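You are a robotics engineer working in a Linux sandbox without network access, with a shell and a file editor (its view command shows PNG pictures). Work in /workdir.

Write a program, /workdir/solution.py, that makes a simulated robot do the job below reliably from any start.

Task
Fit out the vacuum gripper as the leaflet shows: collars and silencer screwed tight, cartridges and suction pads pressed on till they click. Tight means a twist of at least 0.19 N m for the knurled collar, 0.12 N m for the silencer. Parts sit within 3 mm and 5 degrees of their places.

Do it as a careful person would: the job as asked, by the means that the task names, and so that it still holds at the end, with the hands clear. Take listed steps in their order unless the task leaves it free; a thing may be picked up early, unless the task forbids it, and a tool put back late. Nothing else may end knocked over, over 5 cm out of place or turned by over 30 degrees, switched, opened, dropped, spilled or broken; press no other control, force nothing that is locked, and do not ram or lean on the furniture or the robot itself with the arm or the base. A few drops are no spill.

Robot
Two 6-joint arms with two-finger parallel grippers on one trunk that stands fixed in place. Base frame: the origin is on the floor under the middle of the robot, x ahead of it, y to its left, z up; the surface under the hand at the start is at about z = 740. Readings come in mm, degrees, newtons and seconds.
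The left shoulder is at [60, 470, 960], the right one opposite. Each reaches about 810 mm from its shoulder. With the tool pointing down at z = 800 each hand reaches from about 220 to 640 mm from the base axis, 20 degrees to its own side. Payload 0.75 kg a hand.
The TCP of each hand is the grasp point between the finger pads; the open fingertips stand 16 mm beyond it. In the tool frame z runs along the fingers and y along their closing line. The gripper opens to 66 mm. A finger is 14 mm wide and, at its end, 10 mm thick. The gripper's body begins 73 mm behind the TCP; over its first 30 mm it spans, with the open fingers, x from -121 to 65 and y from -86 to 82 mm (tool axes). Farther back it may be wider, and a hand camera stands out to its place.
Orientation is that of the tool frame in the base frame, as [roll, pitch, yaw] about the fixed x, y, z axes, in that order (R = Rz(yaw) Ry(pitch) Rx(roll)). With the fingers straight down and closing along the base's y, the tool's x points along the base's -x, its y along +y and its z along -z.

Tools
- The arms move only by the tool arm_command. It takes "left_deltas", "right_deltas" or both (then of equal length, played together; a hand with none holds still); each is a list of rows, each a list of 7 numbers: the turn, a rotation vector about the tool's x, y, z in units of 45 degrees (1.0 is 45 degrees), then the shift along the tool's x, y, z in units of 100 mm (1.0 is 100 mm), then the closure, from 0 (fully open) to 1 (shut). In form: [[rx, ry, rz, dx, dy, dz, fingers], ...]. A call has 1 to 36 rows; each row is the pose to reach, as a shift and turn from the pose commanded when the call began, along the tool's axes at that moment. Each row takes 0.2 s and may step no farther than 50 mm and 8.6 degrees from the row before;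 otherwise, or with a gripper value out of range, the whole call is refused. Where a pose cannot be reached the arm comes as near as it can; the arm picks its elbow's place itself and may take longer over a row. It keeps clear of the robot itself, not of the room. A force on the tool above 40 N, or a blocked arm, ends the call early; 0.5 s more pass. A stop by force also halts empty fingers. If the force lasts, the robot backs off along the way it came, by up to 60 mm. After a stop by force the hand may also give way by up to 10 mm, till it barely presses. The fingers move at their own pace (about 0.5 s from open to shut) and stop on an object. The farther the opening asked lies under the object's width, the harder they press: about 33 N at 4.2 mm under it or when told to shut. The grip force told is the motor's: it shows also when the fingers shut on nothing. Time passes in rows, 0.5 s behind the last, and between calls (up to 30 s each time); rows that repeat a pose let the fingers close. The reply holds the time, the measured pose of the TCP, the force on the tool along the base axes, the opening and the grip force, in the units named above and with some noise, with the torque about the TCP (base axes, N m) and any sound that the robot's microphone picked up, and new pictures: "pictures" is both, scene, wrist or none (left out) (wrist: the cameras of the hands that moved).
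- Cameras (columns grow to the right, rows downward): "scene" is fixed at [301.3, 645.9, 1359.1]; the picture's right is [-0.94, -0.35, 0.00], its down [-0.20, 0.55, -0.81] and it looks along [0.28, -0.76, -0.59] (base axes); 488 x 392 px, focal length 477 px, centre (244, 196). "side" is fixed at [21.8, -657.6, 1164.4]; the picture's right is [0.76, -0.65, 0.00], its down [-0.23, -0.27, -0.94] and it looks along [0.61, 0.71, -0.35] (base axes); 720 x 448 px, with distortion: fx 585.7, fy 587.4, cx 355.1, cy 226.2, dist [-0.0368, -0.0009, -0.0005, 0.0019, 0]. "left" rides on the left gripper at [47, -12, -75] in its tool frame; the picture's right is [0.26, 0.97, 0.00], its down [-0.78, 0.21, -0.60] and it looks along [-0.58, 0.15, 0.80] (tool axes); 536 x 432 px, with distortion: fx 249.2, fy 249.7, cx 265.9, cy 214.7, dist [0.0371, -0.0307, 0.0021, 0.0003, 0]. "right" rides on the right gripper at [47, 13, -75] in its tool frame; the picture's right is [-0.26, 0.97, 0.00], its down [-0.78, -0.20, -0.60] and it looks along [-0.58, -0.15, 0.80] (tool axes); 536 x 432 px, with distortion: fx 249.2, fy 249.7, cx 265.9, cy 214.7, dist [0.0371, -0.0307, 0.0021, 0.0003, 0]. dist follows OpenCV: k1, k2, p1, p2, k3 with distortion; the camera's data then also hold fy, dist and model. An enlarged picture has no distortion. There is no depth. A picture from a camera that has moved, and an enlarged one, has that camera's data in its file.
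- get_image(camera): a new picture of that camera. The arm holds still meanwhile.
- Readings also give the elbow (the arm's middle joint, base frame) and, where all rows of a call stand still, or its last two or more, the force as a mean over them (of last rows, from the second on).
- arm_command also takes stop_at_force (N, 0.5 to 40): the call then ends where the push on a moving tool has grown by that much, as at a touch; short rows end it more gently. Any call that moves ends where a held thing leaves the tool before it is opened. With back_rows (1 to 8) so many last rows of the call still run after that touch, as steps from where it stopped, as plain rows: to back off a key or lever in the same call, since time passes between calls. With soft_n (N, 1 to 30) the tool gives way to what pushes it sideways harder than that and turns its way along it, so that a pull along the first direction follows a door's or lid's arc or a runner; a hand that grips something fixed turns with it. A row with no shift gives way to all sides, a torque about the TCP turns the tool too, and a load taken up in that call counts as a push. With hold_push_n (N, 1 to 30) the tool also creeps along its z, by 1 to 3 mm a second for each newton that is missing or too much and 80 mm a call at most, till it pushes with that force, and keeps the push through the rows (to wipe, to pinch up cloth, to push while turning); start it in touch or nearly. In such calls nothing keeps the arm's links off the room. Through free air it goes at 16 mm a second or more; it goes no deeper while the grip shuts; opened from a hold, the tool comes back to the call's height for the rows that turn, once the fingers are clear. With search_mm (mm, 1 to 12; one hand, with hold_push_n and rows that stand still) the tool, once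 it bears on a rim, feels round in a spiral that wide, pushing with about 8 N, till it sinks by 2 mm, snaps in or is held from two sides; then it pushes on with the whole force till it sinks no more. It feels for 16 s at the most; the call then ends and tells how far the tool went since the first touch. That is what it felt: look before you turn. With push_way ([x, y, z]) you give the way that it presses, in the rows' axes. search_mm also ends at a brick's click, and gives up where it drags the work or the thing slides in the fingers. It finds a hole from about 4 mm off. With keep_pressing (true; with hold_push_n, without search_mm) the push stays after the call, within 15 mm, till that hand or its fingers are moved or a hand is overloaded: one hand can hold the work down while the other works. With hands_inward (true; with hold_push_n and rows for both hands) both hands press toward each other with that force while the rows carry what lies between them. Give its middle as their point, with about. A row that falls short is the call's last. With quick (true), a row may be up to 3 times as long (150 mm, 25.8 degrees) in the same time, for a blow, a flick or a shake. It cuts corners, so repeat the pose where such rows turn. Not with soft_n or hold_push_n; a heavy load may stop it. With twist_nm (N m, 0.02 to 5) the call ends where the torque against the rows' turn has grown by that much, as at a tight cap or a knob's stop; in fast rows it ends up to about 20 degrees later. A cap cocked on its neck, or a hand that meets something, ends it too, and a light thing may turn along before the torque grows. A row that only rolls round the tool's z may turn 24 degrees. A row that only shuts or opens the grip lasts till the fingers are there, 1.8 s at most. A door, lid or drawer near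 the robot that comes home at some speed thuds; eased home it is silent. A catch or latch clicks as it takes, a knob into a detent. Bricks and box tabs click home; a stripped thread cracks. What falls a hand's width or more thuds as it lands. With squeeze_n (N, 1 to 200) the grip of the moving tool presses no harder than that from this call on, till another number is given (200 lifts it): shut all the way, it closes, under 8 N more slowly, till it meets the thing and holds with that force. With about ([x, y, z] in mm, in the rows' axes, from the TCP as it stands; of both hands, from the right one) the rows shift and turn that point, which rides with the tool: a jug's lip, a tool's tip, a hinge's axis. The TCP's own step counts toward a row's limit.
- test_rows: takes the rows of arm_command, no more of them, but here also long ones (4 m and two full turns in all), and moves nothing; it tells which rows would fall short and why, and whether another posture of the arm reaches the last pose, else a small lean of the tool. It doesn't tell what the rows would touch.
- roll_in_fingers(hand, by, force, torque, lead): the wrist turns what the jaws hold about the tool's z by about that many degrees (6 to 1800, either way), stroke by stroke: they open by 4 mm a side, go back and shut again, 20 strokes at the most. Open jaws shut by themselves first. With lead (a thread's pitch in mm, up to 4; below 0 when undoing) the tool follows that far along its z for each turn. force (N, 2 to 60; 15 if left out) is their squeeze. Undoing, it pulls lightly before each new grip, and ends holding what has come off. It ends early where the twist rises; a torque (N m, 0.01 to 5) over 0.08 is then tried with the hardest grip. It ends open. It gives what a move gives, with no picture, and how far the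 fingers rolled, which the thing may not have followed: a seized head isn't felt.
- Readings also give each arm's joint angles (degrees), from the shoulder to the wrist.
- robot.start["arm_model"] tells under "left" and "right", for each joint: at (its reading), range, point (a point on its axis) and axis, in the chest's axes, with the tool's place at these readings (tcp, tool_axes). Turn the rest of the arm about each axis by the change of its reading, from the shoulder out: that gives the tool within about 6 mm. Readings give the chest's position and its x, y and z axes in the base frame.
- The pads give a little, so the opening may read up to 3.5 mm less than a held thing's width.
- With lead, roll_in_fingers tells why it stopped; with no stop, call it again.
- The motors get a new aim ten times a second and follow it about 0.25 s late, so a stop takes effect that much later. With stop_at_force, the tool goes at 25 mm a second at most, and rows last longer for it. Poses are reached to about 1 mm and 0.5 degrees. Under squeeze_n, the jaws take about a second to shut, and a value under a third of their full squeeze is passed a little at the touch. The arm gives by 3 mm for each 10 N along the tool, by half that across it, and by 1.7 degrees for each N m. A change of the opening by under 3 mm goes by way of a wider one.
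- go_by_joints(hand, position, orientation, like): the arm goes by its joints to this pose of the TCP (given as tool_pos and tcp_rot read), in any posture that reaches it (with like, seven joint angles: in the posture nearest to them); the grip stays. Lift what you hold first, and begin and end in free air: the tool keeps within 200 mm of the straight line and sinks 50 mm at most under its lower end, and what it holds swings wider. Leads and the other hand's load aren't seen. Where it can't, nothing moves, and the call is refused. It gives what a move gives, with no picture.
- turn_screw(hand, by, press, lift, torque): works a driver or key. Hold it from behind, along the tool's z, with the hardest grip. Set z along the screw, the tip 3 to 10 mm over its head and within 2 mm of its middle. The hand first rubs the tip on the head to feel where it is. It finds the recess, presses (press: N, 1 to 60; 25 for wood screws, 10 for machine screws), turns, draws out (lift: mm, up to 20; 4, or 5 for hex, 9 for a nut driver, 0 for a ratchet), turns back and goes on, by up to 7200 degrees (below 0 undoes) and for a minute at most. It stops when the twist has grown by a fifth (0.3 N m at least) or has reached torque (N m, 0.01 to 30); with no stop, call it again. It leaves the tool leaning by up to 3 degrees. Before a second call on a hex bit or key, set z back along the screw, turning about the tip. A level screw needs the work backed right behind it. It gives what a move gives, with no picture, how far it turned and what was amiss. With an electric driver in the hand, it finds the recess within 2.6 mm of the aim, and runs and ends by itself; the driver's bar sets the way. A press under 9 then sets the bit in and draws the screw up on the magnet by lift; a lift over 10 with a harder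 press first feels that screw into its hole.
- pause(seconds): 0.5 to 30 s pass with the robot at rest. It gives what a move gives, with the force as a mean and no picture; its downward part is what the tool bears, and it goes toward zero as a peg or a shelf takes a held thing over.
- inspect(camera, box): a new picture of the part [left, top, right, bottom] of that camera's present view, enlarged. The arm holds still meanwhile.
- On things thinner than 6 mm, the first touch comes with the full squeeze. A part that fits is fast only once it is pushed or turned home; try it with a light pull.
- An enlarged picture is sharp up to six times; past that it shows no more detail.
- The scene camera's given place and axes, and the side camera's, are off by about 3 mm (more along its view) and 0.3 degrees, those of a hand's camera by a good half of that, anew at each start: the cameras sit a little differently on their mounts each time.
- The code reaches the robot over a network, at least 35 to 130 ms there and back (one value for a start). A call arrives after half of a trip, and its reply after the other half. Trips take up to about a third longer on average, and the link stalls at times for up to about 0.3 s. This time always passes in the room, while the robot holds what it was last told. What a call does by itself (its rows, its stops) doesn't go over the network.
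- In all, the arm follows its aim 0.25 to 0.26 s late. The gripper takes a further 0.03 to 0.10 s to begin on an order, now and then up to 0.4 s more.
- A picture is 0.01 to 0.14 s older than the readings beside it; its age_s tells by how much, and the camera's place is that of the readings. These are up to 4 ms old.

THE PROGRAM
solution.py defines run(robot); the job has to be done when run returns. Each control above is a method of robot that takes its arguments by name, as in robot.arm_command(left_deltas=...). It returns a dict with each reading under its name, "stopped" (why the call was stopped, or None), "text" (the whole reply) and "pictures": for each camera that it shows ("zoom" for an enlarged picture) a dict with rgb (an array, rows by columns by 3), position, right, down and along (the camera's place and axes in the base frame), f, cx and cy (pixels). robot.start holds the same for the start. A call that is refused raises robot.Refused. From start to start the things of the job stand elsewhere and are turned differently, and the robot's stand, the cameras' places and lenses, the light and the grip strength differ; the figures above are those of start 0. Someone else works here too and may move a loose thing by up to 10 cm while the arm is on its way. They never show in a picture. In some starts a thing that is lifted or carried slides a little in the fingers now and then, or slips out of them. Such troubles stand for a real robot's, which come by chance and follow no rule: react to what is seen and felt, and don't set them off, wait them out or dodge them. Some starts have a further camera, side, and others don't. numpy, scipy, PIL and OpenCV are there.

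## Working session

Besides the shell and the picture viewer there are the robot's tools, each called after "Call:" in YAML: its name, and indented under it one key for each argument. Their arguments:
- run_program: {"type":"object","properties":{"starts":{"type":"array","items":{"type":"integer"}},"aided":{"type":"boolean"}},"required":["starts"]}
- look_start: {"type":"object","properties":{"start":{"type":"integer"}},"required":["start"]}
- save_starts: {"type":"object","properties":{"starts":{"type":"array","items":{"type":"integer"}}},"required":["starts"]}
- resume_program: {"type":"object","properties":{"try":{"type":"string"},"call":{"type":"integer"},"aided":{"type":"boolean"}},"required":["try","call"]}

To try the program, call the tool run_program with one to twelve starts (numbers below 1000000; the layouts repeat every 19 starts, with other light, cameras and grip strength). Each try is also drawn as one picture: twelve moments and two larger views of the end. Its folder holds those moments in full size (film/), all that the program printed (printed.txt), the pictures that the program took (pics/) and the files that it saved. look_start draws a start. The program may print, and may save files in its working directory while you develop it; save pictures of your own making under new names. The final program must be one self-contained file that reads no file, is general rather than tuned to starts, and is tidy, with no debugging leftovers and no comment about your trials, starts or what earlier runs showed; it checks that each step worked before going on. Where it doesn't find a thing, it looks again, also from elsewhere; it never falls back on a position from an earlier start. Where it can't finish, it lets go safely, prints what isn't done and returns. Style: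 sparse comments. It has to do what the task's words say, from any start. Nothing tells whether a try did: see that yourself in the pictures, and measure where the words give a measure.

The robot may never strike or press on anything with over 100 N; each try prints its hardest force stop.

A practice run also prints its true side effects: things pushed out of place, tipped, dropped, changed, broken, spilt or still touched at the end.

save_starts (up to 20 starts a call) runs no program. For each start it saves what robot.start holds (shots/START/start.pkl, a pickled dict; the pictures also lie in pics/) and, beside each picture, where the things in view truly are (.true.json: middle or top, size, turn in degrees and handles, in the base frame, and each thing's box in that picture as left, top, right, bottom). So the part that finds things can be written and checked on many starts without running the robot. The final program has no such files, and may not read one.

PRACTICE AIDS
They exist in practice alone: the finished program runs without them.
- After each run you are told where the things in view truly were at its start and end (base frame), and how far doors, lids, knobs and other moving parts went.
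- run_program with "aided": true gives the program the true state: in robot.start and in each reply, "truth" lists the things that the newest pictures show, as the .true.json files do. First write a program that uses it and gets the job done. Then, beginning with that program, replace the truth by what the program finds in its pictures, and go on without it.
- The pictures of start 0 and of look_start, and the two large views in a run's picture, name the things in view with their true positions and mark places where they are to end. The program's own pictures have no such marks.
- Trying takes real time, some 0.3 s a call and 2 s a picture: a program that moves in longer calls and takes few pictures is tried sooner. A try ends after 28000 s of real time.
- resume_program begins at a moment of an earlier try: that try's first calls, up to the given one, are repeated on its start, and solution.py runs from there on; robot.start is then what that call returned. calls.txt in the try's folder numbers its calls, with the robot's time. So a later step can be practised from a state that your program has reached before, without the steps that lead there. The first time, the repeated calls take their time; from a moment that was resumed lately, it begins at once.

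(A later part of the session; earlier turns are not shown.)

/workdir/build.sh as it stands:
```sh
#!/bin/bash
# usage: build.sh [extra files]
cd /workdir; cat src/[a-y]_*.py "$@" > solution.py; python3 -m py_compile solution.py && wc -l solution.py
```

```bash
cd /workdir; cat src/j_job.py; cat src/h_stray.py; cat e17.py
```

```text
# ---------------------------------------------------------------- the job

RELAY_COST = 36.0
PEERS = [(0, 15), (30, 130), (-30, 70)]
SWEEPS = (0, 25, -25)


class Seat:
    """A place on the fixture, and the part that is in it."""

    def __init__(self, bench, kind, at):
        self.bench, self.kind, self.at = bench, kind, at
        self.part, self.looks = None, 0
        self.turned = self.home = self.done = False

    @property
    def slid(self):
        """Whether the part has come down over its thread without being turned, as an upside-down collar does."""
        spec = PARTS[self.kind]
        return spec.ends_alike and not self.turned and self.part.place[2, 3] - TOP < (spec.rest + spec.home) / 2

    def point(self, height):
        return apply(self.bench.frame.pose, (*self.at, TOP + height))

    def goal(self, spot=None):
        """The pose that a part is to be taken to, and how far it has to come straight down."""
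        spec = PARTS[self.kind]
        return (frame(None, self.point(spec.rest)), spec.depth + 14) if spot is None else (spot, 14)


class Job:
    def __init__(self, robot):
        self.robot, self.bench = robot, Bench(robot)
        self.hands = [Hand(robot, side, self.bench) for side in ("left", "right")]
        self.seats = [Seat(self.bench, kind, at) for kind, at in LEAFLET]
        self.faults = (Trouble, robot.Refused, ValueError, cv2.error)
        self.load = None

    def alone(self, hand):
        """Gets the other hand out of the way."""
        self.hands[hand is self.hands[0]].park()
        return hand

    def nearest(self, point):
        return min(self.hands, key=lambda hand: hand.distance(point))

    def overviews(self):
        """Pictures of the whole bench from wherever one can be had."""
        for camera in ("side", "scene"):
            if camera in self.robot.start["pictures"]:
                yield self.bench.snap(camera)
        for hand in self.hands:
            for turn in (0, 25):
                heading = -np.sign(hand.shoulder[1]) * (25 + turn) * DEG
                self.alone(hand).travel(frame(lean(heading, 0), hand.shoulder + rot(UP * heading) @ (340, 0, 100)))
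                yield hand.picture()
            hand.park()

    def prepare(self):
        for hand in self.hands:
            hand.travel(hand.rest)
        self.bench.survey(self.overviews())
        for hand in self.hands:
            self.bench.calibrate(hand)
        for hand in self.hands[::-1]:
            self.alone(hand)
            for back, turn, tilt in ((40, 25, 20), (15, -15, 12)):
                middle = apply(self.bench.frame.pose, (0, 0, 190))
                R = lean(bearing(hand, middle) + turn * DEG, tilt * DEG)
                hand.travel(pinch_pose(middle + back * unit((hand.shoulder - middle) * [1, 1, 0]), R))
                self.bench.look(hand)

    def route(self, seat):
        """The next carry towards filling the seat: hand, part, and its pose on the table if it is to be put there."""
        parts = self.bench.stock(seat.kind)
        if not parts:
            raise DeadEnd("no %s is to be found" % seat.kind)
        loose = sorted((t for t in parts if t.base is None), key=lambda t: standing(t.pose))
        if loose and not standing(loose[0].pose):
            carry = righting(self.bench, self.hands, loose[0])
        else:
            carry = self.supply(seat, loose or parts)
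        return carry or self.make_way((loose or parts)[0])

    def supply(self, seat, parts):
        """The best carry of one of the parts, straight to the seat or to a spot from which it gets there."""
        bench, (end, rise) = self.bench, seat.goal()
        best, taker = (np.inf, None), self.nearest(end[:3, 3])
        for hand, part in product(self.hands, parts):
            cost, A, _ = carry_plan(bench, hand, part, part.pose, end, rise, best[0])
            if A is not None:
                best = (cost, (hand, part, None))
        pairs = sorted(product(self.hands, parts), key=lambda pair: pair[0].distance(pair[1].pose[:3, 3]))
        for giver, part in pairs[:3] if best[0] > RELAY_COST else ():
            spots = sorted(clear_spots(bench, part), key=lambda p: max(giver.distance(p), taker.distance(p)))
            for spot in (frame(None, p) for p in spots[:12]):
                cost, A, _ = carry_plan(bench, taker, part, spot, end, rise, best[0] - RELAY_COST + 15)
                if A is not None:
                    more, A, _ = carry_plan(bench, giver, part, part.pose, spot, 14)
                    best = min(best, (RELAY_COST + 0.5 * (cost + more), (giver, part, spot)), key=first)
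            if best[1]:
                break
        return best[1]

    def make_way(self, wanted):
        """A carry that takes a neighbour of the wanted part off its board, to where it is not in the way."""
        bench, point = self.bench, wanted.pose[:3, 3]
        stock = [(np.linalg.norm(t.pose[:3, 3] - point), t) for t in bench.things if t.base in bench.boards]
        for part in (t for apart, t in sorted(stock, key=first) if 0 < apart < 120):
            hand = self.nearest(part.pose[:3, 3])
            spots = [p for p in clear_spots(bench, part, FAR_SPOTS, 30) if np.linalg.norm(p - point) > 160]
            for spot in (frame(None, p) for p in sorted(spots, key=lambda p: abs(hand.distance(p) - 480))[:6]):
                if carry_plan(bench, hand, part, part.pose, spot, 14)[1]:
                    return hand, part, spot
        raise DeadEnd("there is no way to get at the %s" % wanted.kind)

    def grasp(self, hand, part, end, rise, height=None):
        """Has the hand pinch the part so that it can take it to end. Gives the two stances."""
        self.alone(hand).gape(part)
        for looked in (False, True):
            _, A, B = carry_plan(self.bench, hand, part, part.pose, end, rise)
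            if A is None:
                raise Trouble("the %s is out of reach" % part.kind)
            if not looked or np.linalg.norm(gap(A.pose, hand.pose)[3:]) > 45 * DEG:
                over = extent(part, part.pose)[1] - apply(A.pose, PINCH)[2]
                hand.travel(moved(A.pose, A.aside), over + (45 if slant(A.pose) < 45 else 28))
                hand.see(part)
        if height:
            A.point = UP * height
        hand.pinch(part, A)
        return A, B

    def fetch(self, seat):
        hand, part, spot = self.route(seat)
        A, B = self.grasp(hand, part, *seat.goal(spot))
        self.load = hand, spot, B.pose
        hand.take_out(A.aside)

    def deliver(self, seat):
        hand, spot, T = self.load
        if not hand.grips(hand.held):
            raise Trouble("the %s has left the fingers" % hand.held.kind)
        if spot is None:
            hand.insert(seat, T)
            seat.turned = False
            hand.press(seat)
            self.check(seat, hand, hand.clicked)
        else:
            hand.set_down(spot, T)

    def set_right(self, seat):
        """Grips a fitted part anew, to press it farther or to take its lean out."""
        spec, part, end = PARTS[seat.kind], seat.part, seat.part.pose
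        hand = min(self.hands, key=lambda hand: carry_plan(self.bench, hand, part, end, end, 14)[0])
        _, B = self.grasp(hand, part, end, 14, spec.height - 7 if seat.home else None)
        self.load, seat.part = (hand, None, B.pose), None
        if seat.home:
            hand.straighten(seat)
        else:
            hand.press(seat)
        self.check(seat, hand, seat.home or hand.clicked)

    def tighten(self, seat):
        point = apply(seat.part.pose, UP * PARTS[seat.kind].turn_at)
        cost, hand = min(((screw_plan(self.bench, h, seat.part, point)[0], h) for h in self.hands), key=first)
        if not np.isfinite(cost):
            raise Trouble("the %s is out of reach" % seat.kind)
        seat.turned = True
        seat.turned = self.alone(hand).screw(seat.part)
        self.check(seat, hand, seat.turned)
        if not seat.turned:
            raise Trouble("the %s does not come tight" % seat.kind)

    def turn_over(self, seat):
        """Takes off a part that its thread does not catch. Should it hold fast after all, it is screwed next."""
        part, seat.part, seat.turned = seat.part, None, True
        self.report("the %s is upside down" % seat.kind)
        self.bench.things.remove(part)
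        self.bench.put(part, part.pose @ PARTS[seat.kind].upside_down)
        part.either_end = False
        self.fetch(seat)

    def check(self, seat, hand, felt):
        """Judges a step by the click or twist that was felt, and by how the part is seen to sit."""
        spec, part = PARTS[seat.kind], seat.part
        seat.home = felt
        if not hand.gauge(part):
            self.bench.lose(part)
            raise Trouble("the %s is not seen in its place" % seat.kind)
        high = part.place[2, 3] - TOP - spec.home
        seat.home = high < 2 + 0.4 * felt * seat.looks and (felt or not spec.pitch)
        seat.done = seat.home and slant(part.place) < 2.5 + 0.3 * seat.looks
        seat.looks += 1

    def peer(self, point, turn=0, back=15):
        """A picture of that point from the nearest hand."""
        hand = self.alone(self.nearest(point))
        heading = bearing(hand, point) + turn * DEG
        hand.closure = 0.0
        hand.travel(pinch_pose(point * [1, 1, 0] + rot(UP * heading) @ (-back, 0, TRAVEL), lean(heading, 0)))
        view = hand.picture()
        self.bench.look(hand, view)
        view.pose = hand.pose @ hand.mount
        return view

    def park(self):
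        for hand in self.hands:
            hand.park()

    def sweep(self, point, turn):
        """Pictures to look for a stray in, from the scene camera and then from the hands."""
        around = [point + 230 * rot(UP * (a + turn) * DEG)[0] for a in range(0, 360, 60)]
        yield self.bench.close_up(point), point, 160
        yield self.peer(point, turn), point, 100
        for p in around:
            self.park()
            yield self.bench.close_up(p), p, 160
        for side in (40, -40):
            middle = self.bench.frame.pose[:3, 3]
            yield self.peer(middle, side, 200), middle, 130
        for p in around[::2] + around[1::2]:
            yield self.peer((2 * p + point) / 3, turn), (2 * p + point) / 3, 100

    def search(self, part, seat):
        """Finds a part again: on a pin or in a hole, or wherever it has come to lie."""
        self.park()
        self.bench.follow_boards()
        stray, turn = Stray(self.bench, part, seat), SWEEPS[part.searches]
        part.searches += 1
        for sight in self.sweep(part.pose[:3, 3] * [1, 1, 0] + UP * TABLE, turn):
            stray.weigh(*sight)
            while stray.best.worth > 0.42 and stray.best.peers < len(PEERS):
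                point, way = stray.best.middle, PEERS[stray.best.peers]
                stray.weigh(self.peer(point, *way), point * [1, 1, 0] + UP * TABLE, 50, peering=True)
                if stray.best.peers > 1 and stray.best.worth > 0.62:
                    break
            if stray.best.peers > 1 and stray.best.worth > 0.52:
                break
        if stray.best.peers and stray.best.worth > 0.42:
            self.bench.put(part, stray.best.place, stray.best.base)
            if part.base is self.bench.frame:
                seat.part = part

    def recover(self, seat):
        """Backs off, and finds out where things are now."""
        for hand in self.hands:
            hand.withdraw()
        if seat.part in self.bench.lost:
            seat.part = None
        for part in [part for part in self.bench.lost if not part.searches]:
            self.search(part, seat)

    def step(self, seat):
        missing = [part for part in self.bench.lost if part.kind == seat.kind and part.searches < len(SWEEPS)]
        if any(hand.held for hand in self.hands):
            self.deliver(seat)
        elif not seat.part and missing and not self.bench.stock(seat.kind):
            self.search(missing[0], seat)
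        elif not seat.part:
            self.fetch(seat)
        elif not PARTS[seat.kind].pitch:
            self.set_right(seat)
        elif seat.slid:
            self.turn_over(seat)
        else:
            self.tighten(seat)

    def fill(self, seat):
        mishaps, upset = 0, False
        for _ in range(50):
            try:
                if upset and mishaps % 3 == 0:
                    self.clear_hands()
                if upset:
                    self.recover(seat)
                    upset = False
                self.step(seat)
            except DeadEnd as why:
                return self.report(why)
            except self.faults as why:
                self.report(why)
                mishaps, upset = mishaps + 1, True
            if seat.done or mishaps > 9:
                break

    def report(self, why):
        print("hitch:", why)

    def put_away(self, hand):
        """Stands the part that the hand still holds on a clear spot."""
        part, grip = hand.held, Grip(slant(hand.hold), PARTS[hand.held.kind].pinch)
        for spot in sorted(clear_spots(self.bench, part), key=hand.distance):
            way = stance(self.bench, hand, part, frame(None, spot), grip, 14)
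            if way.pose is not None and standing(hand.pose @ hand.hold):
                return hand.set_down(frame(None, spot), way.pose)
        hand.sink(hand.at(hand.foot) * [1, 1, 0] + UP * TABLE, 5.5)
        hand.let_go(hand.pose @ hand.hold)

    def clear_hands(self):
        """Leaves both hands empty and away from the work."""
        for hand in self.hands:
            for _ in range(3):
                try:
                    hand.withdraw()
                    if hand.held:
                        self.put_away(hand)
                        hand.withdraw()
                    hand.park()
                    break
                except self.faults as why:
                    self.report(why)

    def work(self):
        """Fills the seats in the leaflet's order, but puts nothing on top of a part that is not done."""
        self.prepare()
        for k, seat in enumerate(self.seats):
            if all(under.done for under in self.seats[:k] if under.at == seat.at):
                self.fill(seat)
                if not seat.done:
                    self.clear_hands()

# ---------------------------------------------------------------- looking for a stray part

class Guess(Thing):
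    """A pose that a stray part may have, with the marks that pictures give it."""

    def __init__(self, kind, place, base=None):
        super().__init__(kind, place, base)
        self.marks, self.peers = [(0.3, 0.3)], 0

    @property
    def middle(self):
        return apply(self.pose, UP * PARTS[self.kind].height / 2)

    @property
    def worth(self):
        scores, weights = np.transpose(self.marks)
        return scores @ weights / weights.sum() + 0.06 * (self.base is not None)


class Stray:
    """All the guesses at where a part is, each weighed in all the pictures."""

    def __init__(self, bench, part, seat):
        self.bench, self.part, self.views = bench, part, []
        self.guesses = [Guess(kind, flat(x, y, 0, z), board)
                        for board in bench.boards for kind, x, y, z in STOCK[board.kind] if kind == part.kind]
        if part.kind == seat.kind:
            heights = {PARTS[part.kind].rest, PARTS[part.kind].home}
            self.guesses += [Guess(part.kind, flat(*seat.at, 0, TOP + height), bench.frame) for height in heights]

    @property
    def best(self):
        return max(self.guesses, key=lambda guess: guess.worth)

    def mark(self, guess, view):
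        score, weight, pose = self.bench.match(view, self.part, guess.pose, np.eye(6)[:, :3] * 2)
        if not guess.base and not view.fingers:
            score -= 0.4 * self.bench.unchanged(self.part, pose)
        guess.marks.append((score, weight * (1 if view.fingers else 0.5)))

    def weigh(self, view, centre, span, peering=False):
        """Takes in a picture, which may also suggest new guesses within span of centre."""
        for pose in self.bench.sightings(view, self.part, centre, span)[:5]:
            guess = Guess(self.part.kind, pose)
            guess.peers = max([0] + [g.peers for g in self.guesses if np.linalg.norm(g.middle - guess.middle) < 40])
            self.guesses.append(guess)
            for earlier in self.views:
                self.mark(guess, earlier)
        self.views.append(view)
        for guess in self.guesses:
            self.mark(guess, view)
            guess.peers += peering and np.linalg.norm((guess.middle - centre)[:2]) < 40



def main(robot):
    LIMIT[1]=1500
    rng=np.random.default_rng(int(abs(robot.start['left_tool_pos'][0]*1000+robot.start['right_tool_pos'][1]*10)))
    job=Job(robot); job.prepare(); b=job.bench; kind='large pad'; spec=PARTS[kind]
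    for seat in [s for s in job.seats if s.kind==kind]:
        P('=====',kind)
        try:
            hand,part,spot=job.route(seat); was=spot[:3,3] if spot is not None else apply(b.frame.pose,(-110,0,0))
            spots=[p for p in clear_spots(b,part,FAR_SPOTS,8) if np.linalg.norm(p-was)<110]
            A,B=job.grasp(hand,part,spot if spot is not None else part.pose,14); hand.take_out(A.aside)
            p=spots[rng.integers(len(spots))]; p=p+(hand.drawn_in(pinch_pose(p+UP*60,lean(bearing(hand,p),0)))[:3,3]-pinch_pose(p+UP*60,lean(bearing(hand,p),0))[:3,3])*0
            tilt=slant(hand.hold)+rng.uniform(40,55) if slant(hand.hold)<15 else slant(hand.hold)-40
            T=pinch_pose(p+UP*rng.uniform(45,75),lean(bearing(hand,p),tilt*DEG))
            if room(b,hand,[T],66.)<0 or hand.stretch(T)>590: T=pinch_pose(was+UP*60,lean(bearing(hand,was),min(tilt,42)*DEG))
            hand.travel(T); hand.let_go(frame(None,was)); robot.pause(seconds=2); hand.withdraw(); b.lose(part)
        except job.faults as why:
            job.report(why); job.clear_hands(); continue
        upset=True
        for k in range(12):
            try:
                if upset: job.recover(seat); upset=False
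                if part not in b.things and not any(h.held for h in job.hands): break
                if part in b.things and standing(part.pose): break
                job.step(seat)
            except DeadEnd as why:
                job.report(why); break
            except job.faults as why:
                job.report(why); upset=True
        try:
            for h in job.hands: h.withdraw()
            job.peer(part.pose[:3,3])
        except job.faults as why: job.report(why)
        P('RESULT',kind,'steps',k,part in b.things,nearest_truth(apply(part.pose,UP*PARTS[kind].height/2)))
        job.clear_hands()
        if part in b.things: part.kind='large pad'; b.stock=lambda kind,f=b.stock,p=part:[t for t in f(kind) if t is not p]
```

```bash
cd /workdir; grep -n -B12 -A3 "cannot reach" runs/033_start13/out.txt | cut -c1-220; echo; grep -n -B8 -A3 "cannot reach" runs/033_start2/out.txt | cut -c1-220; cat src/i_hand.py
```

```text
41-#82 t198  look 0.75 n1277 [ 0.5 -1.2  0.5] [-0.4  0.2  0.2] large pad 0.79 frame 0.72 sleeve board 0.84 pad board 0.70
42-#82 t198 RESULT large pad steps 2 True true large su [392.0, -130.0, 758.0] d[-3.9  2.7  0. ] yaw -145.0 tilt 0
43-#85 t204 ===== large pad
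44-#85 t204 route 2.9s right [404.   17.5 740. ]
45-#87 t214  look 0.77 n444 [-0.8 -0.1 -0.8] [-0.2  0.3  0. ] large pad 0.80 frame 0.91 pad board 0.69
46-#87 t214 PICK right large pad [ 565.8 -196.8  754. ] tilt 6  
47-#89 t217  look 0.77 n397 [-0.1  0.6  0.3] [ 0.1 -0.   0.1] large pad 0.79 pad board 0.69
48-#91 t219   lower 2 calls [-0.4  1.   0.2] F 1.8
49-#102 t230   lower 11 calls [-0.4 -0.1  2. ] F -2.4
50-#103 t232   held o 39.6 [ 0.1  0.  -1.5]
51-#107 t236   lift 4 calls [ 0.2 -0.3 24.3] o 39.6
52-#114 t250   lift 3 calls [-0.4  0.8 26.5] o 55.7
53:#114 t250 TROUBLE the right hand cannot reach there ['line', 'joints_along', 'solve']
54-#119 t254   lift 3 calls [ 0.1 -0.3 25.9] o 55.7

51-#81 t313 PICK right large pad [ 570.1 -152.   754. ] tilt 6  
52-#83 t315  look 0.81 n381 [0.1 0.1 0.3] [ 0.1 -0.2  0. ] large pad 0.83 frame 0.76 pad board 0.69
53-#88 t320   lower 5 calls [-0.9  0.9  2.5] F -3.9
54-#98 t330   lower 10 calls [0.2 0.4 2.3] F -1.8
55-#99 t332   held o 39.8 [-0.4  0.  -2.8]
56-#102 t334   lift 3 calls [ 0.   0.  23.8] o 39.8
57-#105 t344 !! thud, thud, thud, thud None
58-#109 t348   lift 3 calls [-0.8  0.9 26.4] o 55.9
59:#109 t348 TROUBLE the right hand cannot reach there ['line', 'joints_along', 'solve']
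60-#114 t352   lift 3 calls [-0.3 -1.1 24.4] o 55.9
61:#114 t352 TROUBLE the right hand cannot reach there ['line', 'joints_along', 'solve']
62-#118 t356   lift 3 calls [-1.7  0.8 26. ] o 55.9
# ---------------------------------------------------------------- handling

class Hand(Arm):
    """An arm that picks up, fits and screws, looking as it goes."""

    def __init__(self, robot, side, bench):
        super().__init__(robot, side)
        self.bench = bench
        out = np.sign(self.shoulder[1]) * 60 * DEG
        self.rest = frame(lean(out, 0), self.shoulder + rot(UP * out) @ (250, 0, 80))

    def at(self, point):
        return apply(self.pose, point)

    @property
    def foot(self):
        return self.hold[:3, 3]

    def grips(self, part):
        return -6 < self.opening - PARTS[part.kind].width < 4

    def gape(self, part):
        self.closure = 1 - (PARTS[part.kind].width + GAPE * (1 if standing(part.pose) else 0.65)) / SPAN

    def travel(self, T, above=0.0):
        """Goes up, over and down to that height above T."""
        up = self.joints_along(shaft(self, self.pose)[1:], self.q)
        down = self.joints_along(shaft(self, raised(T, above))[1:], self.solve(self.drawn_in(raised(T, above))))[::-1]
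        far = np.linalg.norm(gap(self.true(up[-1])[0], self.true(down[0])[0])[:3])
        n = int(max(far / 38, abs(up[-1] - down[0]).max() / (7 * DEG))) + 2
        self.drive(up[1:] + [self.aloft(q) for q in np.linspace(up[-1], down[0], n)[1:]] + down[1:])

    def aloft(self, q):
        """The joint angles q, or those of a higher pose if the hand dips too low there."""
        T = self.true(q)[0]
        dip = TRAVEL - 20 - apply(T, hand_points(self.side, SPAN)[0])[:, 2].min()
        return self.solve(self.drawn_in(raised(T, dip)), q) if dip > 0 else q

    def park(self):
        if np.linalg.norm(gap(self.pose, self.rest)[:3]) > 50:
            self.travel(self.rest)

    def approach(self, T, above):
        """Comes to that height above T, by the short way if it is close by."""
        if np.linalg.norm((self.at(PINCH) - apply(T, PINCH))[:2]) < 15:
            rise = max(apply(T, PINCH)[2] + above + 12 - self.at(PINCH)[2], 0)
            self.line(raised(self.pose, rise), raised(T, above + 12))
        else:
            self.travel(T, above + 25)
            self.bench.look(self)
        self.line(raised(T, above))

    def lower(self, point, goal, within=0.8, tries=12, under=3.0):
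        """Comes down till the point (tool axes) is at goal, or that little under it, steering it in on the way."""
        for _ in range(tries):
            miss = goal - self.at(point)
            if -1.2 < miss[2] < under and np.linalg.norm(miss[:2]) < within or self.push > 7 and miss[2] > -4:
                break
            if self.push > (7 if np.linalg.norm(miss[:2]) > 5 else 13):
                raise Trouble("the %s hand met something" % self.side)
            dz = np.clip(0.7 * miss[2], -12, 0) if miss[2] < under - 1 else 0.5 * miss[2]
            self.shift(point, np.r_[0.9 * miss[:2], dz])

    def lift(self, height):
        """Rises plumb, in short steps. It lets go of a part that holds fast."""
        goal = self.at(PINCH) + UP * height
        for _ in range(int(height / 5) + 2):
            miss = goal - self.at(PINCH)
            if miss[2] > 3:
                self.shift(PINCH, np.r_[0.8 * miss[:2], min(miss[2], 6 if miss[2] > height - 10 else 14)], 1.0)
            if self.held and self.push < -16:
                self.fingers(self.opening + GAPE)
                raise Trouble("the %s holds fast" % self.held.kind)

    def sink(self, goal, force, past=4.0, click=False):
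        """Lowers the held part till it pushes that hard, clicks, or is that far past goal."""
        for _ in range(26):
            miss = goal - self.at(self.foot)
            if self.push > force or miss[2] > past or click and self.clicked:
                break
            if self.push < 5:
                self.shift(self.foot, np.r_[0.8 * miss[:2], np.clip(0.4 * miss[2], -8, -2.5)])
            else:
                self.shift(self.foot, np.r_[np.clip(miss[:2], -2, 2), -3.5], 0)

    def seek(self):
        """Feels round on a rim till the held part sinks in."""
        down = self.pose[:3, :3].T @ -UP
        self.play([self.aim] * 3, hold_push_n=7, search_mm=4, push_way=down.tolist())

    def ease(self):
        """Takes the push off what the hand bears on."""
        if self.push > 4:
            self.play([(self.aim + self.q) / 2, self.q])
        for _ in range(3):
            if self.push > 5:
                self.shift(PINCH, UP * self.push, 0)

    def regard(self):
        view = self.picture()
        self.bench.look(self, view)
        if not self.bench.look_at_grip(self, view) and not self.grips(self.held):
            raise Trouble("the %s has left the fingers" % self.held.kind)

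    def see(self, part):
        if self.bench.look(self).get(part, 0) < 0.25:
            self.bench.lose(part)
            raise Trouble("the %s is not where it was" % part.kind)

    def pinch(self, part, stance):
        """Comes down on the part, with the tool turned as in the stance, and shuts the fingers on it."""
        point = apply(part.pose, stance.point)
        over = extent(part, part.pose)[1] - point[2]
        self.line(pinch_pose(point + stance.aside * [1, 1, 0] + UP * (over + 14), stance.pose[:3, :3]))
        self.see(part)
        point = apply(part.pose, stance.point)
        part.fumbles.append(stance.pose)
        self.lower(PINCH, point + (stance.aside if stance.aside.any() else UP * (over + 3)), 1.8)
        self.lower(PINCH, point)
        self.ease()
        self.fingers(0, squeeze_n=200)
        if not self.grips(part):
            self.bench.lose(part)
            raise Trouble("the fingers did not close on the %s" % part.kind)
        hold, middle = inv(self.pose) @ part.pose, UP * stance.point[2]
        R = rot(np.cross(hold[:3, 2], hold[:3, 2] * [1, 0, 1]) * (slant(part.pose) > 45)) @ hold[:3, :3]
        self.held, self.hold = part, pinch_pose(apply(hold, middle) * [1, 0, 1], R, middle)
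        self.bench.things.remove(part)
        self.clicked, part.fumbles = False, []

    def take_out(self, aside):
        """Lifts the held part off its pin or post, and out from under the fixture if it stands there."""
        low = extent(self.held, self.pose @ self.hold)[0] - TABLE
        if aside.any():
            self.lift(aside[2] + 1)
            self.lower(PINCH, self.at(PINCH) + aside * [1, 1, 0], 2, 4)
        self.lift(22 if low < TOP - 5 else max(TOP + 58 - low, 22))

    def aligned(self, foot, axis=UP, share=1.0):
        """The pose in which the held part lies along that axis from foot, or has made that share of the turn."""
        R = rot(share * np.cross((self.pose @ self.hold)[:3, 2], axis)) @ self.pose[:3, :3]
        return pinch_pose(foot, R, self.foot)

    def bring(self, foot, T, axis=UP, shares=(1,)):
        """Carries the part to just above foot, and aligns it by the first of the shares for which there is room."""
        self.travel(pinch_pose(foot, T[:3, :3], self.foot), 38)
        self.regard()
        for share in shares:
            T = self.aligned(foot + UP * 4, axis, share)
            if room(self.bench, self, [T], PARTS[self.held.kind].width + GAPE) > 0 and self.at_ease(T):
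                break
        self.line(raised(T, 10), mm=8)
        self.regard()

    def let_go(self, place, base=None):
        part, self.held = self.held, None
        self.bench.put(part, place, base)
        self.fingers(PARTS[part.kind].width + GAPE)

    def set_down(self, end, T):
        """Leaves the held part on the table in about that pose."""
        self.bring(end[:3, 3], T, end[:3, 2], (1, 0.5, 0))
        foot = np.r_[end[:2, 3], TABLE + self.at(self.foot)[2] - extent(self.held, self.pose @ self.hold)[0]]
        self.lower(self.foot, foot + UP * 3, 3)
        self.sink(foot, 5.5)
        self.ease()
        x, y, z = self.at(self.foot)
        if z > foot[2] + 7:
            raise Trouble("the %s does not come down on the table" % self.held.kind)
        self.let_go(flat(x, y, 0, TABLE) if standing(end) else frame(end[:3, :3], (x, y, end[2, 3])))

    def entered(self, seat):
        """Whether the held part is in its hole or on its post. In doubt it looks."""
        spec = PARTS[seat.kind]
        mouth = seat.point(spec.mouth)
        if not self.clicked and (spec.depth < 5 or -5 < self.at(self.foot)[2] - mouth[2] < -1):
            self.regard()
        off = self.at(self.foot) - mouth
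        return self.clicked or off[2] < -min(4.0, 0.55 * spec.depth) and np.linalg.norm(off[:2]) < 4.5

    def insert(self, seat, T):
        """Starts the held part into its hole or onto its post."""
        mouth = seat.point(PARTS[seat.kind].mouth)
        self.bring(mouth, T)
        for _ in range(4):
            self.clicked = False
            self.lower(self.foot, mouth + UP * 3.5, under=np.inf)
            self.sink(mouth, 5.5, 5.5)
            if self.entered(seat):
                return
            self.seek()
            if self.entered(seat):
                return
            self.ease()
            self.lift(16)
            self.regard()
            self.line(self.aligned(mouth + UP * 12), mm=6)
            self.regard()
        raise Trouble("the %s does not go in" % seat.kind)

    def press(self, seat):
        """Takes the held part down to where it rests, or till it clicks, and lets go."""
        spec = PARTS[seat.kind]
        if spec.clicks:
            self.sink(seat.point(spec.rest), 26, 8, click=True)
        self.sink(seat.point(spec.rest), 12 if spec.clicks else 5.5)
        if spec.depth > 5:
            self.ease()
        seat.part = self.held
        self.let_go(flat(*seat.at, 0, max(self.at(self.foot)[2] - TABLE, TOP + spec.rest)), self.bench.frame)

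    def straighten(self, seat):
        """Moves the top of the held part over its seat, and lets go."""
        spec = PARTS[seat.kind]
        top = apply(self.hold, UP * spec.height)
        self.lower(top, np.r_[seat.point(0)[:2], self.at(top)[2] - 1], 0.5, 6)
        seat.part = self.held
        self.let_go(flat(*seat.at, 0, TOP + spec.home), self.bench.frame)

    def gauge(self, part):
        """Rises clear of the fitted part, leans back to see it from the side, and looks how it sits."""
        spec = PARTS[part.kind]
        clear = self.drawn_in(raised(self.pose, apply(part.pose, UP * (spec.height + 16))[2] - self.at(PINCH)[2]))
        for tilt in (24, 16, 0):
            T = pinch_pose(apply(clear, PINCH), clear[:3, :3] @ rot([0, min(slant(clear) - tilt, 0) * DEG, 0]))
            if room(self.bench, self, [T], spec.width + GAPE) > 2:
                break
        self.line(clear, T, mm=8)
        return self.bench.gauge(self, part)

    def centre(self, point, clearance):
        """Brings the open fingers round that point of a part, from above if they have strayed from it."""
        if np.linalg.norm((point - self.at(ROLL_POINT))[:2]) > 7:
            self.lift(point[2] + clearance - self.at(ROLL_POINT)[2])
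            self.lower(ROLL_POINT, point + UP * clearance, 2)
        self.lower(ROLL_POINT, point, 1.4, 6)

    def screw(self, part):
        """Runs the part down its thread with a light grip, and tightens it with a firm one. True once it is tight."""
        spec = PARTS[part.kind]
        _, T, half, opening = screw_plan(self.bench, self, part, apply(part.pose, UP * spec.turn_at))
        clearance = spec.height - spec.turn_at + 14
        self.closure = 1 - opening / SPAN
        self.approach(T, clearance)
        if not self.bench.gauge(self, part):
            self.see(part)
        firm, twist, stops = False, spec.twist, 0
        for stroke in range(int(spec.turns * 360 / half) + 14):
            if stroke:
                self.roll(-50 if firm else -half, 23)
            self.centre(apply(part.pose, UP * spec.turn_at), clearance)
            self.fingers(0, squeeze_n=200 if firm else spec.light)
            if not self.grips(part):
                raise Trouble("the fingers did not close on the %s" % part.kind)
            start = self.rolled
            ended = self.roll(-5, 3, twist) if firm else self.roll(half, 15, 0.4 * spec.twist)
            part.place[2, 3] = max(part.place[2, 3] - (self.rolled - start) / 380 * spec.pitch, TOP + spec.home)
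            if firm and TWISTED in ended:
                stops += 1
            elif firm:
                firm, twist = False, max(0.88 * twist, spec.tight)
            else:
                firm = bool(ended) or part.place[2, 3] <= TOP + spec.home
            self.fingers(opening)
            off = (apply(part.pose, UP * spec.turn_at) - self.at(ROLL_POINT)) * [1, 1, 0]
            if np.linalg.norm(off) > 3.5:
                self.lower(ROLL_POINT, self.at(ROLL_POINT) + off, 2, 4)
            if stops > 1:
                break
        self.roll(0, 23)
        return stops > 1

    def withdraw(self):
        """Backs off upward after a mishap. It keeps a part that it still holds."""
        self.ease()
        self.play([self.aim])
        if self.held and not self.grips(self.held):
            self.held.place, self.held.base = self.pose @ self.hold, None
            self.bench.lose(self.held)
            self.held = None
        if not self.held and self.closure == 1 and self.opening > 5:
            self.fingers(self.opening + GAPE)
        if self.at(PINCH)[2] < TRAVEL - 30:
            self.lift(25)
            self.line(raised(self.pose, TRAVEL - self.at(PINCH)[2]), mm=20)
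```

```bash
cd /workdir; cat src/f_arm.py; sed -n 1,125p src/h_plan.py; cat src/y_run.py
```

```text
# ---------------------------------------------------------------- arms

# Friction lets each joint lag its command by PLAY; its weight adds SAG times as much.
PLAY = np.array([0.16, 0.98, 0.38, 0.1, 0.2, 0.17]) * DEG
SAG = np.array([0, 1.2, 1.0, 0, 0.2, 0])
LOCAL = np.array([1.2, 1.2, 1.2, 0.4 * DEG, 0.4 * DEG, 0.4 * DEG])
FINE, COARSE = [0, 1, 4], [0, 1, 2]
SPAN = 66.0
REACH, STEADY_REACH = 599.0, 583.0
WRIST = np.array([0.0, 0.0, -200.0])
TRUNK = 195.0
STAND_FRONT, STAND_TOP = 185.0, 840.0
TWISTED, SLIPPED = "torque grew", "left the tool"


class Trouble(Exception):
    """A step that did not work."""


class DeadEnd(Trouble):
    """A step that is not worth another try."""


def cross_matrix(v):
    return np.array([[0, -v[2], v[1]], [v[2], 0, -v[0]], [-v[1], v[0], 0]])


def lean(heading, tilt):
    """Fingers down, their tips tilted away along heading, the camera on the near side."""
    return rot(UP * heading) @ rot([0, np.pi - tilt, 0])


def moved(T, by):
    return frame(T[:3, :3], T[:3, 3] + by)


def raised(T, height):
    return moved(T, UP * height)


def between(A, B, mm, degrees):
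    d = gap(B, A)
    n = int(max(np.linalg.norm(d[:3]) / mm, np.linalg.norm(d[3:]) / (degrees * DEG))) + 1
    return [nudge(A, d * (k + 1) / n) for k in range(n)]


class Chain:
    """The arm as its motors reckon it."""

    def __init__(self, model, chest):
        self.joints = [k for k, (lo, hi) in enumerate(model["range"]) if hi > lo]
        self.at, self.range = (np.radians(model[k])[self.joints] for k in ("at", "range"))
        self.points = apply(chest, model["point"])[self.joints]
        self.axes = unit(np.array(model["axis"])[self.joints] @ chest[:3, :3].T)
        self.tool = chest @ frame(Rotation.from_matrix(np.transpose(model["tool_axes"])).as_matrix(), model["tcp"])

    def forward(self, q):
        """The tool's pose and its Jacobian."""
        R, t, axes, points = np.eye(3), np.zeros(3), np.zeros((6, 3)), np.zeros((6, 3))
        for k in range(6):
            axes[k], points[k] = R @ self.axes[k], R @ self.points[k] + t
            R = R @ rot(self.axes[k] * (q[k] - self.at[k]))
            t = points[k] - R @ self.points[k]
        T = frame(R, t) @ self.tool
        return T, np.vstack([np.cross(axes, T[:3, 3] - points).T, axes.T])


class Arm:
    """Moves one hand to true poses: takes up the play in its joints and learns how its readings err."""

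    def __init__(self, robot, side):
        start = robot.start
        self.robot, self.side = robot, side
        self.chain = Chain(start["arm_model"][side], frame(np.transpose(start["chest axes"]), start["chest position"]))
        self.q = self.aim = np.radians(start[side + "_joint angles"])[self.chain.joints]
        self.closure = 0.0
        self.error = np.zeros(15)
        self.doubt = np.diag(np.r_[np.array([1.5, 1.5, 1.5, 2.5, 2.5, 2.5]) * DEG, 7, 7, 4, LOCAL] ** 2)
        self.read(start)
        told = frame(Rotation.from_euler("xyz", start[side + "_tcp_rot"], degrees=True).as_matrix(),
                     start[side + "_tool_pos"])
        self.mount = inv(told) @ View(start["pictures"][side]).pose
        self.roll_way = np.sign(self.chain.axes[5] @ self.chain.tool[:3, 2])
        self.held = self.hold = None
        self.clicked = False

    def read(self, reply):
        q = np.radians(reply[self.side + "_joint angles"])[self.chain.joints]
        self.forget(abs(q - self.q))
        self.q, self.opening = q, reply[self.side + "_opening"]
        self.push = reply[self.side + "_wrist_force"][2]
        if self.push < 5:
            self.aim = np.clip(self.aim, q - self.slack(q), q + self.slack(q))
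        self.twist = -self.chain.forward(q)[0][:3, 2] @ reply[self.side + "_ft_torque"]

    def forget(self, travel):
        kept = np.exp(-np.linalg.norm(travel * [3, 3, 3, 2, 2, 1]) - 0.02 * (travel.max() > 0.2 * DEG))
        fade = np.r_[np.ones(9), np.full(6, kept)]
        self.error *= fade
        self.doubt = self.doubt * np.outer(fade, fade) + np.diag(
            np.r_[travel * 0.01 * DEG * [1, 1, 1, 2, 2, 0.2], 0, 0, 0, (1 - kept ** 2) * LOCAL ** 2])

    def true(self, q):
        T, J = self.chain.forward(q + self.error[:6])
        return nudge(T, self.error[9:] + np.r_[self.error[6:9], 0, 0, 0]), J

    @property
    def pose(self):
        return self.true(self.q)[0]

    @property
    def shoulder(self):
        return self.chain.points[1] + self.error[6:9]

    @property
    def rolled(self):
        return self.roll_way * self.q[5] / DEG

    def eye_doubt(self):
        """The camera's pose, how it hangs on the errors, and its covariance."""
        T, J = self.true(self.q)
        eye, shift = T @ self.mount, np.eye(6)
        shift[:3, 3:] = -cross_matrix(eye[:3, 3] - T[:3, 3])
        H = shift @ np.c_[J, np.eye(6)[:, :3], np.eye(6)]
        return eye, H, H @ self.doubt @ H.T

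    def learn(self, seen, spread):
        """Takes in where a picture has put the camera."""
        for _ in range(3):
            eye, H, S = self.eye_doubt()
            K = self.doubt @ H.T @ np.linalg.inv(S)
            self.error += K @ gap(seen, eye)
        self.doubt -= K @ (S - np.linalg.inv(np.linalg.inv(spread) + np.linalg.inv(S))) @ K.T

    def distance(self, point):
        return np.linalg.norm(point - self.shoulder)

    def stretch(self, T):
        return self.distance(apply(T, WRIST))

    def drawn_in(self, T):
        """T, moved level towards the shoulder as far as the reach asks for."""
        d = apply(T, WRIST) - self.shoulder
        over = max(np.hypot(*d[:2]) - np.sqrt(REACH ** 2 - d[2] ** 2), 0)
        return moved(T, -over * unit(d * [1, 1, 0]))

    def solve(self, T, q=None):
        """Joint angles for T, near q or else in the arm's usual posture."""
        if q is None:
            out = apply(T, WRIST) - self.shoulder
            turn = np.arctan2(out[1], out[0])
            q = np.array([turn * np.sign(self.chain.axes[0][2]), 0.4, 1.3, 0, 1.3, 0])
            q[5] = self.roll_way * rotvec(self.chain.forward(q)[0][:3, :3].T @ T[:3, :3])[2]
        for _ in range(25):
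            at, J = self.true(q)
            miss = gap(T, at)
            if np.linalg.norm(miss * [1, 1, 1, 200, 200, 200]) < 0.02:
                return q
            step = np.linalg.lstsq(J, miss, rcond=None)[0]
            q = np.clip(q + step * min(1, 0.25 / abs(step).max()), *self.chain.range.T)
        raise Trouble("the %s hand cannot reach there" % self.side)

    def at_ease(self, T):
        """Whether T is reached with the wrist bent, clear of trunk and stand, and the joints clear of their ends."""
        try:
            q = self.solve(T)
        except Trouble:
            return False
        x, _, z = apply(self.chain.forward(q)[0], hand_points(self.side, SPAN)[0]).T
        if ((x < STAND_FRONT) & (z < STAND_TOP)).any():
            return False
        free = abs(q[:, None] - self.chain.range).min()
        return apply(T, WRIST)[0] > TRUNK and q[4] > 18 * DEG and abs(q[3]) < 95 * DEG and free > 2.5 * DEG

    def slack(self, q):
        out = np.hypot(*(apply(self.chain.forward(q)[0], WRIST) - self.chain.points[1])[:2])
        return PLAY * [1, out / 530, 1, 1, 1, 1]

    def play(self, aims, **options):
        """Commands these joint angles, one after the other."""
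        goals = [self.chain.forward(aim - SAG * self.slack(aim))[0] for aim in [self.aim, *aims]]
        poses = goals[:1]
        for goal in goals[1:]:
            poses += between(poses[-1], goal, 48, 23.5 if "twist_nm" in options else 8.4)
        for k in range(0, len(poses) - 1, 36):
            steps = [inv(poses[k]) @ T for T in poses[k + 1:k + 37]]
            rows = [[*map(float, np.r_[rotvec(T[:3, :3]) / (45 * DEG), T[:3, 3] / 100]), self.closure] for T in steps]
            reply = self.robot.arm_command(**{self.side + "_deltas": rows}, **options)
            self.aim = aims[-1]
            self.read(reply)
            self.clicked |= any(sound in str(reply.get("heard")) for sound in ("snap", "click"))
            if reply["stopped"] or "search_mm" in options:
                self.aim = self.q + SAG * self.slack(self.q)
                ends = (TWISTED, SLIPPED) if "twist_nm" in options else ()
                if "search_mm" in options or any(end in reply["stopped"] for end in ends):
                    break
                raise Trouble(reply["stopped"])
        return reply

    def drive(self, path):
        """Goes through joint angles, each joint led by its play."""
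        reached, aims = self.q, [self.aim]
        for q in path:
            moves = abs(q - reached) > 0.025 * DEG
            aims.append(np.where(moves, q + self.slack(q) * np.sign(q - reached), aims[-1]))
            reached = np.where(moves, q, reached)
        self.play(aims[1:])

    def joints_along(self, poses, q):
        path = [q]
        for T in poses:
            path.append(self.solve(T, path[-1]))
        return path

    def line(self, *goals, mm=10.0):
        poses = [self.pose]
        for T in goals:
            poses += between(poses[-1], self.drawn_in(T), mm, 5)
        self.drive(self.joints_along(poses[1:], self.q)[1:])

    def shift(self, point, step, lead=0.9):
        """Moves a point (tool axes) a little, by waist, shoulder and wrist alone where these can do it."""
        T, J = self.true(self.q)
        J = J[:3] - cross_matrix(T[:3, :3] @ point) @ J[3:]
        by, joints = np.zeros(6), FINE if np.linalg.svd(J[:, FINE])[1][-1] > 50 else COARSE
        by[joints] = np.linalg.solve(J[:, joints], step)
        slack = self.slack(self.q)
        way = np.sign(by) * (abs(by) > 0.2 * slack)
        start = self.aim + lead * way * np.clip(slack - way * (self.aim - self.q), 0, 2 * slack)
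        self.play([start + by / 2, start + by])

    def roll(self, to, pace, twist=5.0):
        """Rolls the wrist alone to that angle. Tells what ended it early, if anything did."""
        by = np.eye(6)[5] * self.roll_way * (to - self.rolled) * DEG
        n = int(min(abs(to - self.rolled) / pace + 1, 36))
        return self.play([self.aim + by * (k + 1) / n for k in range(n)], twist_nm=twist)["stopped"] or ""

    def fingers(self, opening, **options):
        self.closure = float(np.clip(1 - opening / SPAN, 0, 1))
        self.play([self.aim], **options)

    def picture(self):
        view = View(self.play([self.aim], pictures="wrist")["pictures"][self.side])
        view.fingers = [apply(inv(self.mount), V) for V in finger_pieces(self.opening)]
        return view


# ---------------------------------------------------------------- planning

TRAVEL = TABLE + 195
GAPE = 14.0
HEADINGS = (0, 8, -8, 16, -16, 25, -25, 40, -40, 60, -60, 85, -85)
BACKS = (0, 14, 28)
NEAR_SPOTS, FAR_SPOTS = (-110, 160, 150, 15), (-210, 220, 270, 30)
ROLL_POINT = PINCH * [0, 0, 1]


def pinch_pose(point, R, pinch=PINCH):
    return frame(R, point - R @ pinch)


def alike(A, B):
    return np.linalg.norm(gap(A, B) * [1, 1, 1, 150, 150, 150]) < 35


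def tip_depth(R, opening):
    """How far the open fingertips' lowest corner lies under the point where they pinch."""
    corners = np.array([TIP_NEAR, TIP_FAR]) * (1, 0, 1) - PINCH
    return (corners @ -R[2]).max() + abs(R[2, 1]) * opening / 2


def extent(part, pose):
    """The heights of the lowest and the highest point of a part."""
    spec = PARTS[part.kind]
    ends = apply(pose, [(0, 0, 0), (0, 0, spec.height)])[:, 2]
    round_side = spec.width / 2 * np.sin(slant(pose) * DEG)
    return ends.min() - round_side, ends.max() + round_side


def bearing(arm, point):
    return np.arctan2(*(point - arm.shoulder)[1::-1])


def shaft(arm, T):
    """The way from T up to the height of travel."""
    rise = max(TRAVEL - apply(T, PINCH)[2], 0.0)
    return [arm.drawn_in(raised(T, h)) for h in np.linspace(0, rise, int(np.ceil(rise / 24)) + 1)]


def room(bench, arm, poses, opening, without=(), rise=0.0):
    """The least room that the hand has to spare in these poses, and as it rises from them."""
    P, keep = hand_points(arm.side, opening)
    least = 30.0
    for T in poses:
        W = apply(T, P)
        least = min(least, (W[:, 2] - TABLE - keep).min())
        for thing in bench.things:
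            if least < 0:
                break
            if thing not in without:
                Q, (low, high) = apply(inv(thing.pose), W), thing.shape.bounds
                near = ((Q > low - (15, 15, 15 + rise)) & (Q < high + 15)).all(1)
                if near.any():
                    least = min(least, (thing.shape.distance(Q[near], rise) - keep[near]).min())
    return least


def covered(bench, part, pose):
    """Whether a part in that pose would meet the fixture on its way up."""
    spec, (low, high) = PARTS[part.kind], extent(part, pose)
    ends = apply(inv(bench.frame.pose), apply(pose, [(0, 0, 0), (0, 0, spec.height)]) * [1, 1, 0] + UP * high)
    return low < TABLE + 30 and bench.frame.shape.distance(ends, TOP).min() < spec.width / 2 + 2


@dataclass
class Grip:
    """How the fingers meet a part: their angle to its axis, the height on it, and how far their tips pass the axis."""
    angle: float
    height: float
    depth: float = 0.0

    def leans(self, arm, pose):
        """The ways in which the hand can be turned for it, each with its cost."""
        if not self.depth:
            ahead = bearing(arm, apply(pose, UP * self.height))
            return [(0.05 * abs(turn), lean(ahead + turn * DEG, self.angle * DEG)) for turn in HEADINGS]
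        ways = [pose[:3, :3] @ lean(spin * DEG, self.angle * DEG) for spin in range(0, 360, 12)]
        return [(40 * (1 + R[2, 2]) + 40 * abs(R[2, 1]), R) for R in ways if R[2, 2] < -0.33 and abs(R[2, 1]) < 0.6]


@dataclass
class Stance:
    """A pose of the hand, its pinching point in the part's axes, and the step aside to where the way up is free."""
    cost: float = np.inf
    pose: np.ndarray = None
    point: np.ndarray = None
    aside: np.ndarray = None


def stance(bench, arm, part, pose, grip, rise, bound=np.inf, backs=(0,)):
    """The best way to hold the part in that pose with that grip, and to lift it by rise."""
    opening, floor, best = PARTS[part.kind].width + GAPE, extent(part, pose)[0], Stance(bound)
    leans = sorted(grip.leans(arm, pose), key=first)
    for back in backs if floor < TABLE + 30 else (0,):
        for effort, R in leans:
            if effort + 0.5 * back >= best.cost:
                break
            point = apply(pose, UP * grip.height) + R[:, 2] * grip.depth
            point[2] = max(point[2], floor + tip_depth(R, opening) + 1.0)
            T = pinch_pose(point, R)
            aside = back * unit((0.05 * R[:, 0] - R[:, 2]) * [1, 1, 0]) + UP * min(back, 9)
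            stretch = max(arm.stretch(T), arm.stretch(raised(T, rise)))
            cost = effort + 0.4 * max(stretch - 572, 0) + 0.5 * back + 15 * sum(alike(T, F) for F in part.fumbles)
            if stretch < REACH - 8 and cost < best.cost and not covered(bench, part, moved(pose, aside)):
                way_up = [moved(T, aside), arm.drawn_in(moved(T, aside + UP * 48))]
                spare = room(bench, arm, way_up, opening, [part], 48)
                if spare > 0 and back:
                    spare = min(spare, room(bench, arm, [T, moved(T, aside / 2)], opening, [part]))
                cost += 2 * max(3 - spare, 0) + 4 * len(part.fumbles) * max(8 - spare, 0)
                if spare > 0 and cost < best.cost and arm.at_ease(T) and arm.at_ease(shaft(arm, T)[-1]):
                    best = Stance(cost, T, apply(inv(pose), point), aside)
    return best


def grips(part, start, end):
    """The grips, each with its cost, with which a part may be taken from one pose to the other."""
    spec = PARTS[part.kind]
    if standing(start) and standing(end):
        return [(extra + tilt + 2 * max(tilt - 39, 0), Grip(tilt, height))
                for extra, height in ((0, spec.pinch), (20, spec.high)) if height for tilt in range(0, 52, 3)]
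    height = spec.height - 6 if standing(end) else spec.height / 2
    return [(0, Grip(angle, height, 5)) for angle in range(-174, 180, 6)]

def run(robot):
    job = Job(robot)
    try:
        job.work()
    except job.faults as why:
        job.report(why)
    job.clear_hands()
    undone = ["%s at %s" % (seat.kind, seat.at) for seat in job.seats if not seat.done]
    print("not done: " + ", ".join(undone) if undone else "all parts are fitted")
```

```bash
cd /workdir; cp -r src src_034; ./build.sh; awk 'length>120{print FILENAME": "FNR}' solution.py; python3 -m pyflakes solution.py 2>/dev/null | head; grep -nE "open\(|pickle|truth|imwrite|\.save" solution.py
```

```text
1979 solution.py
```

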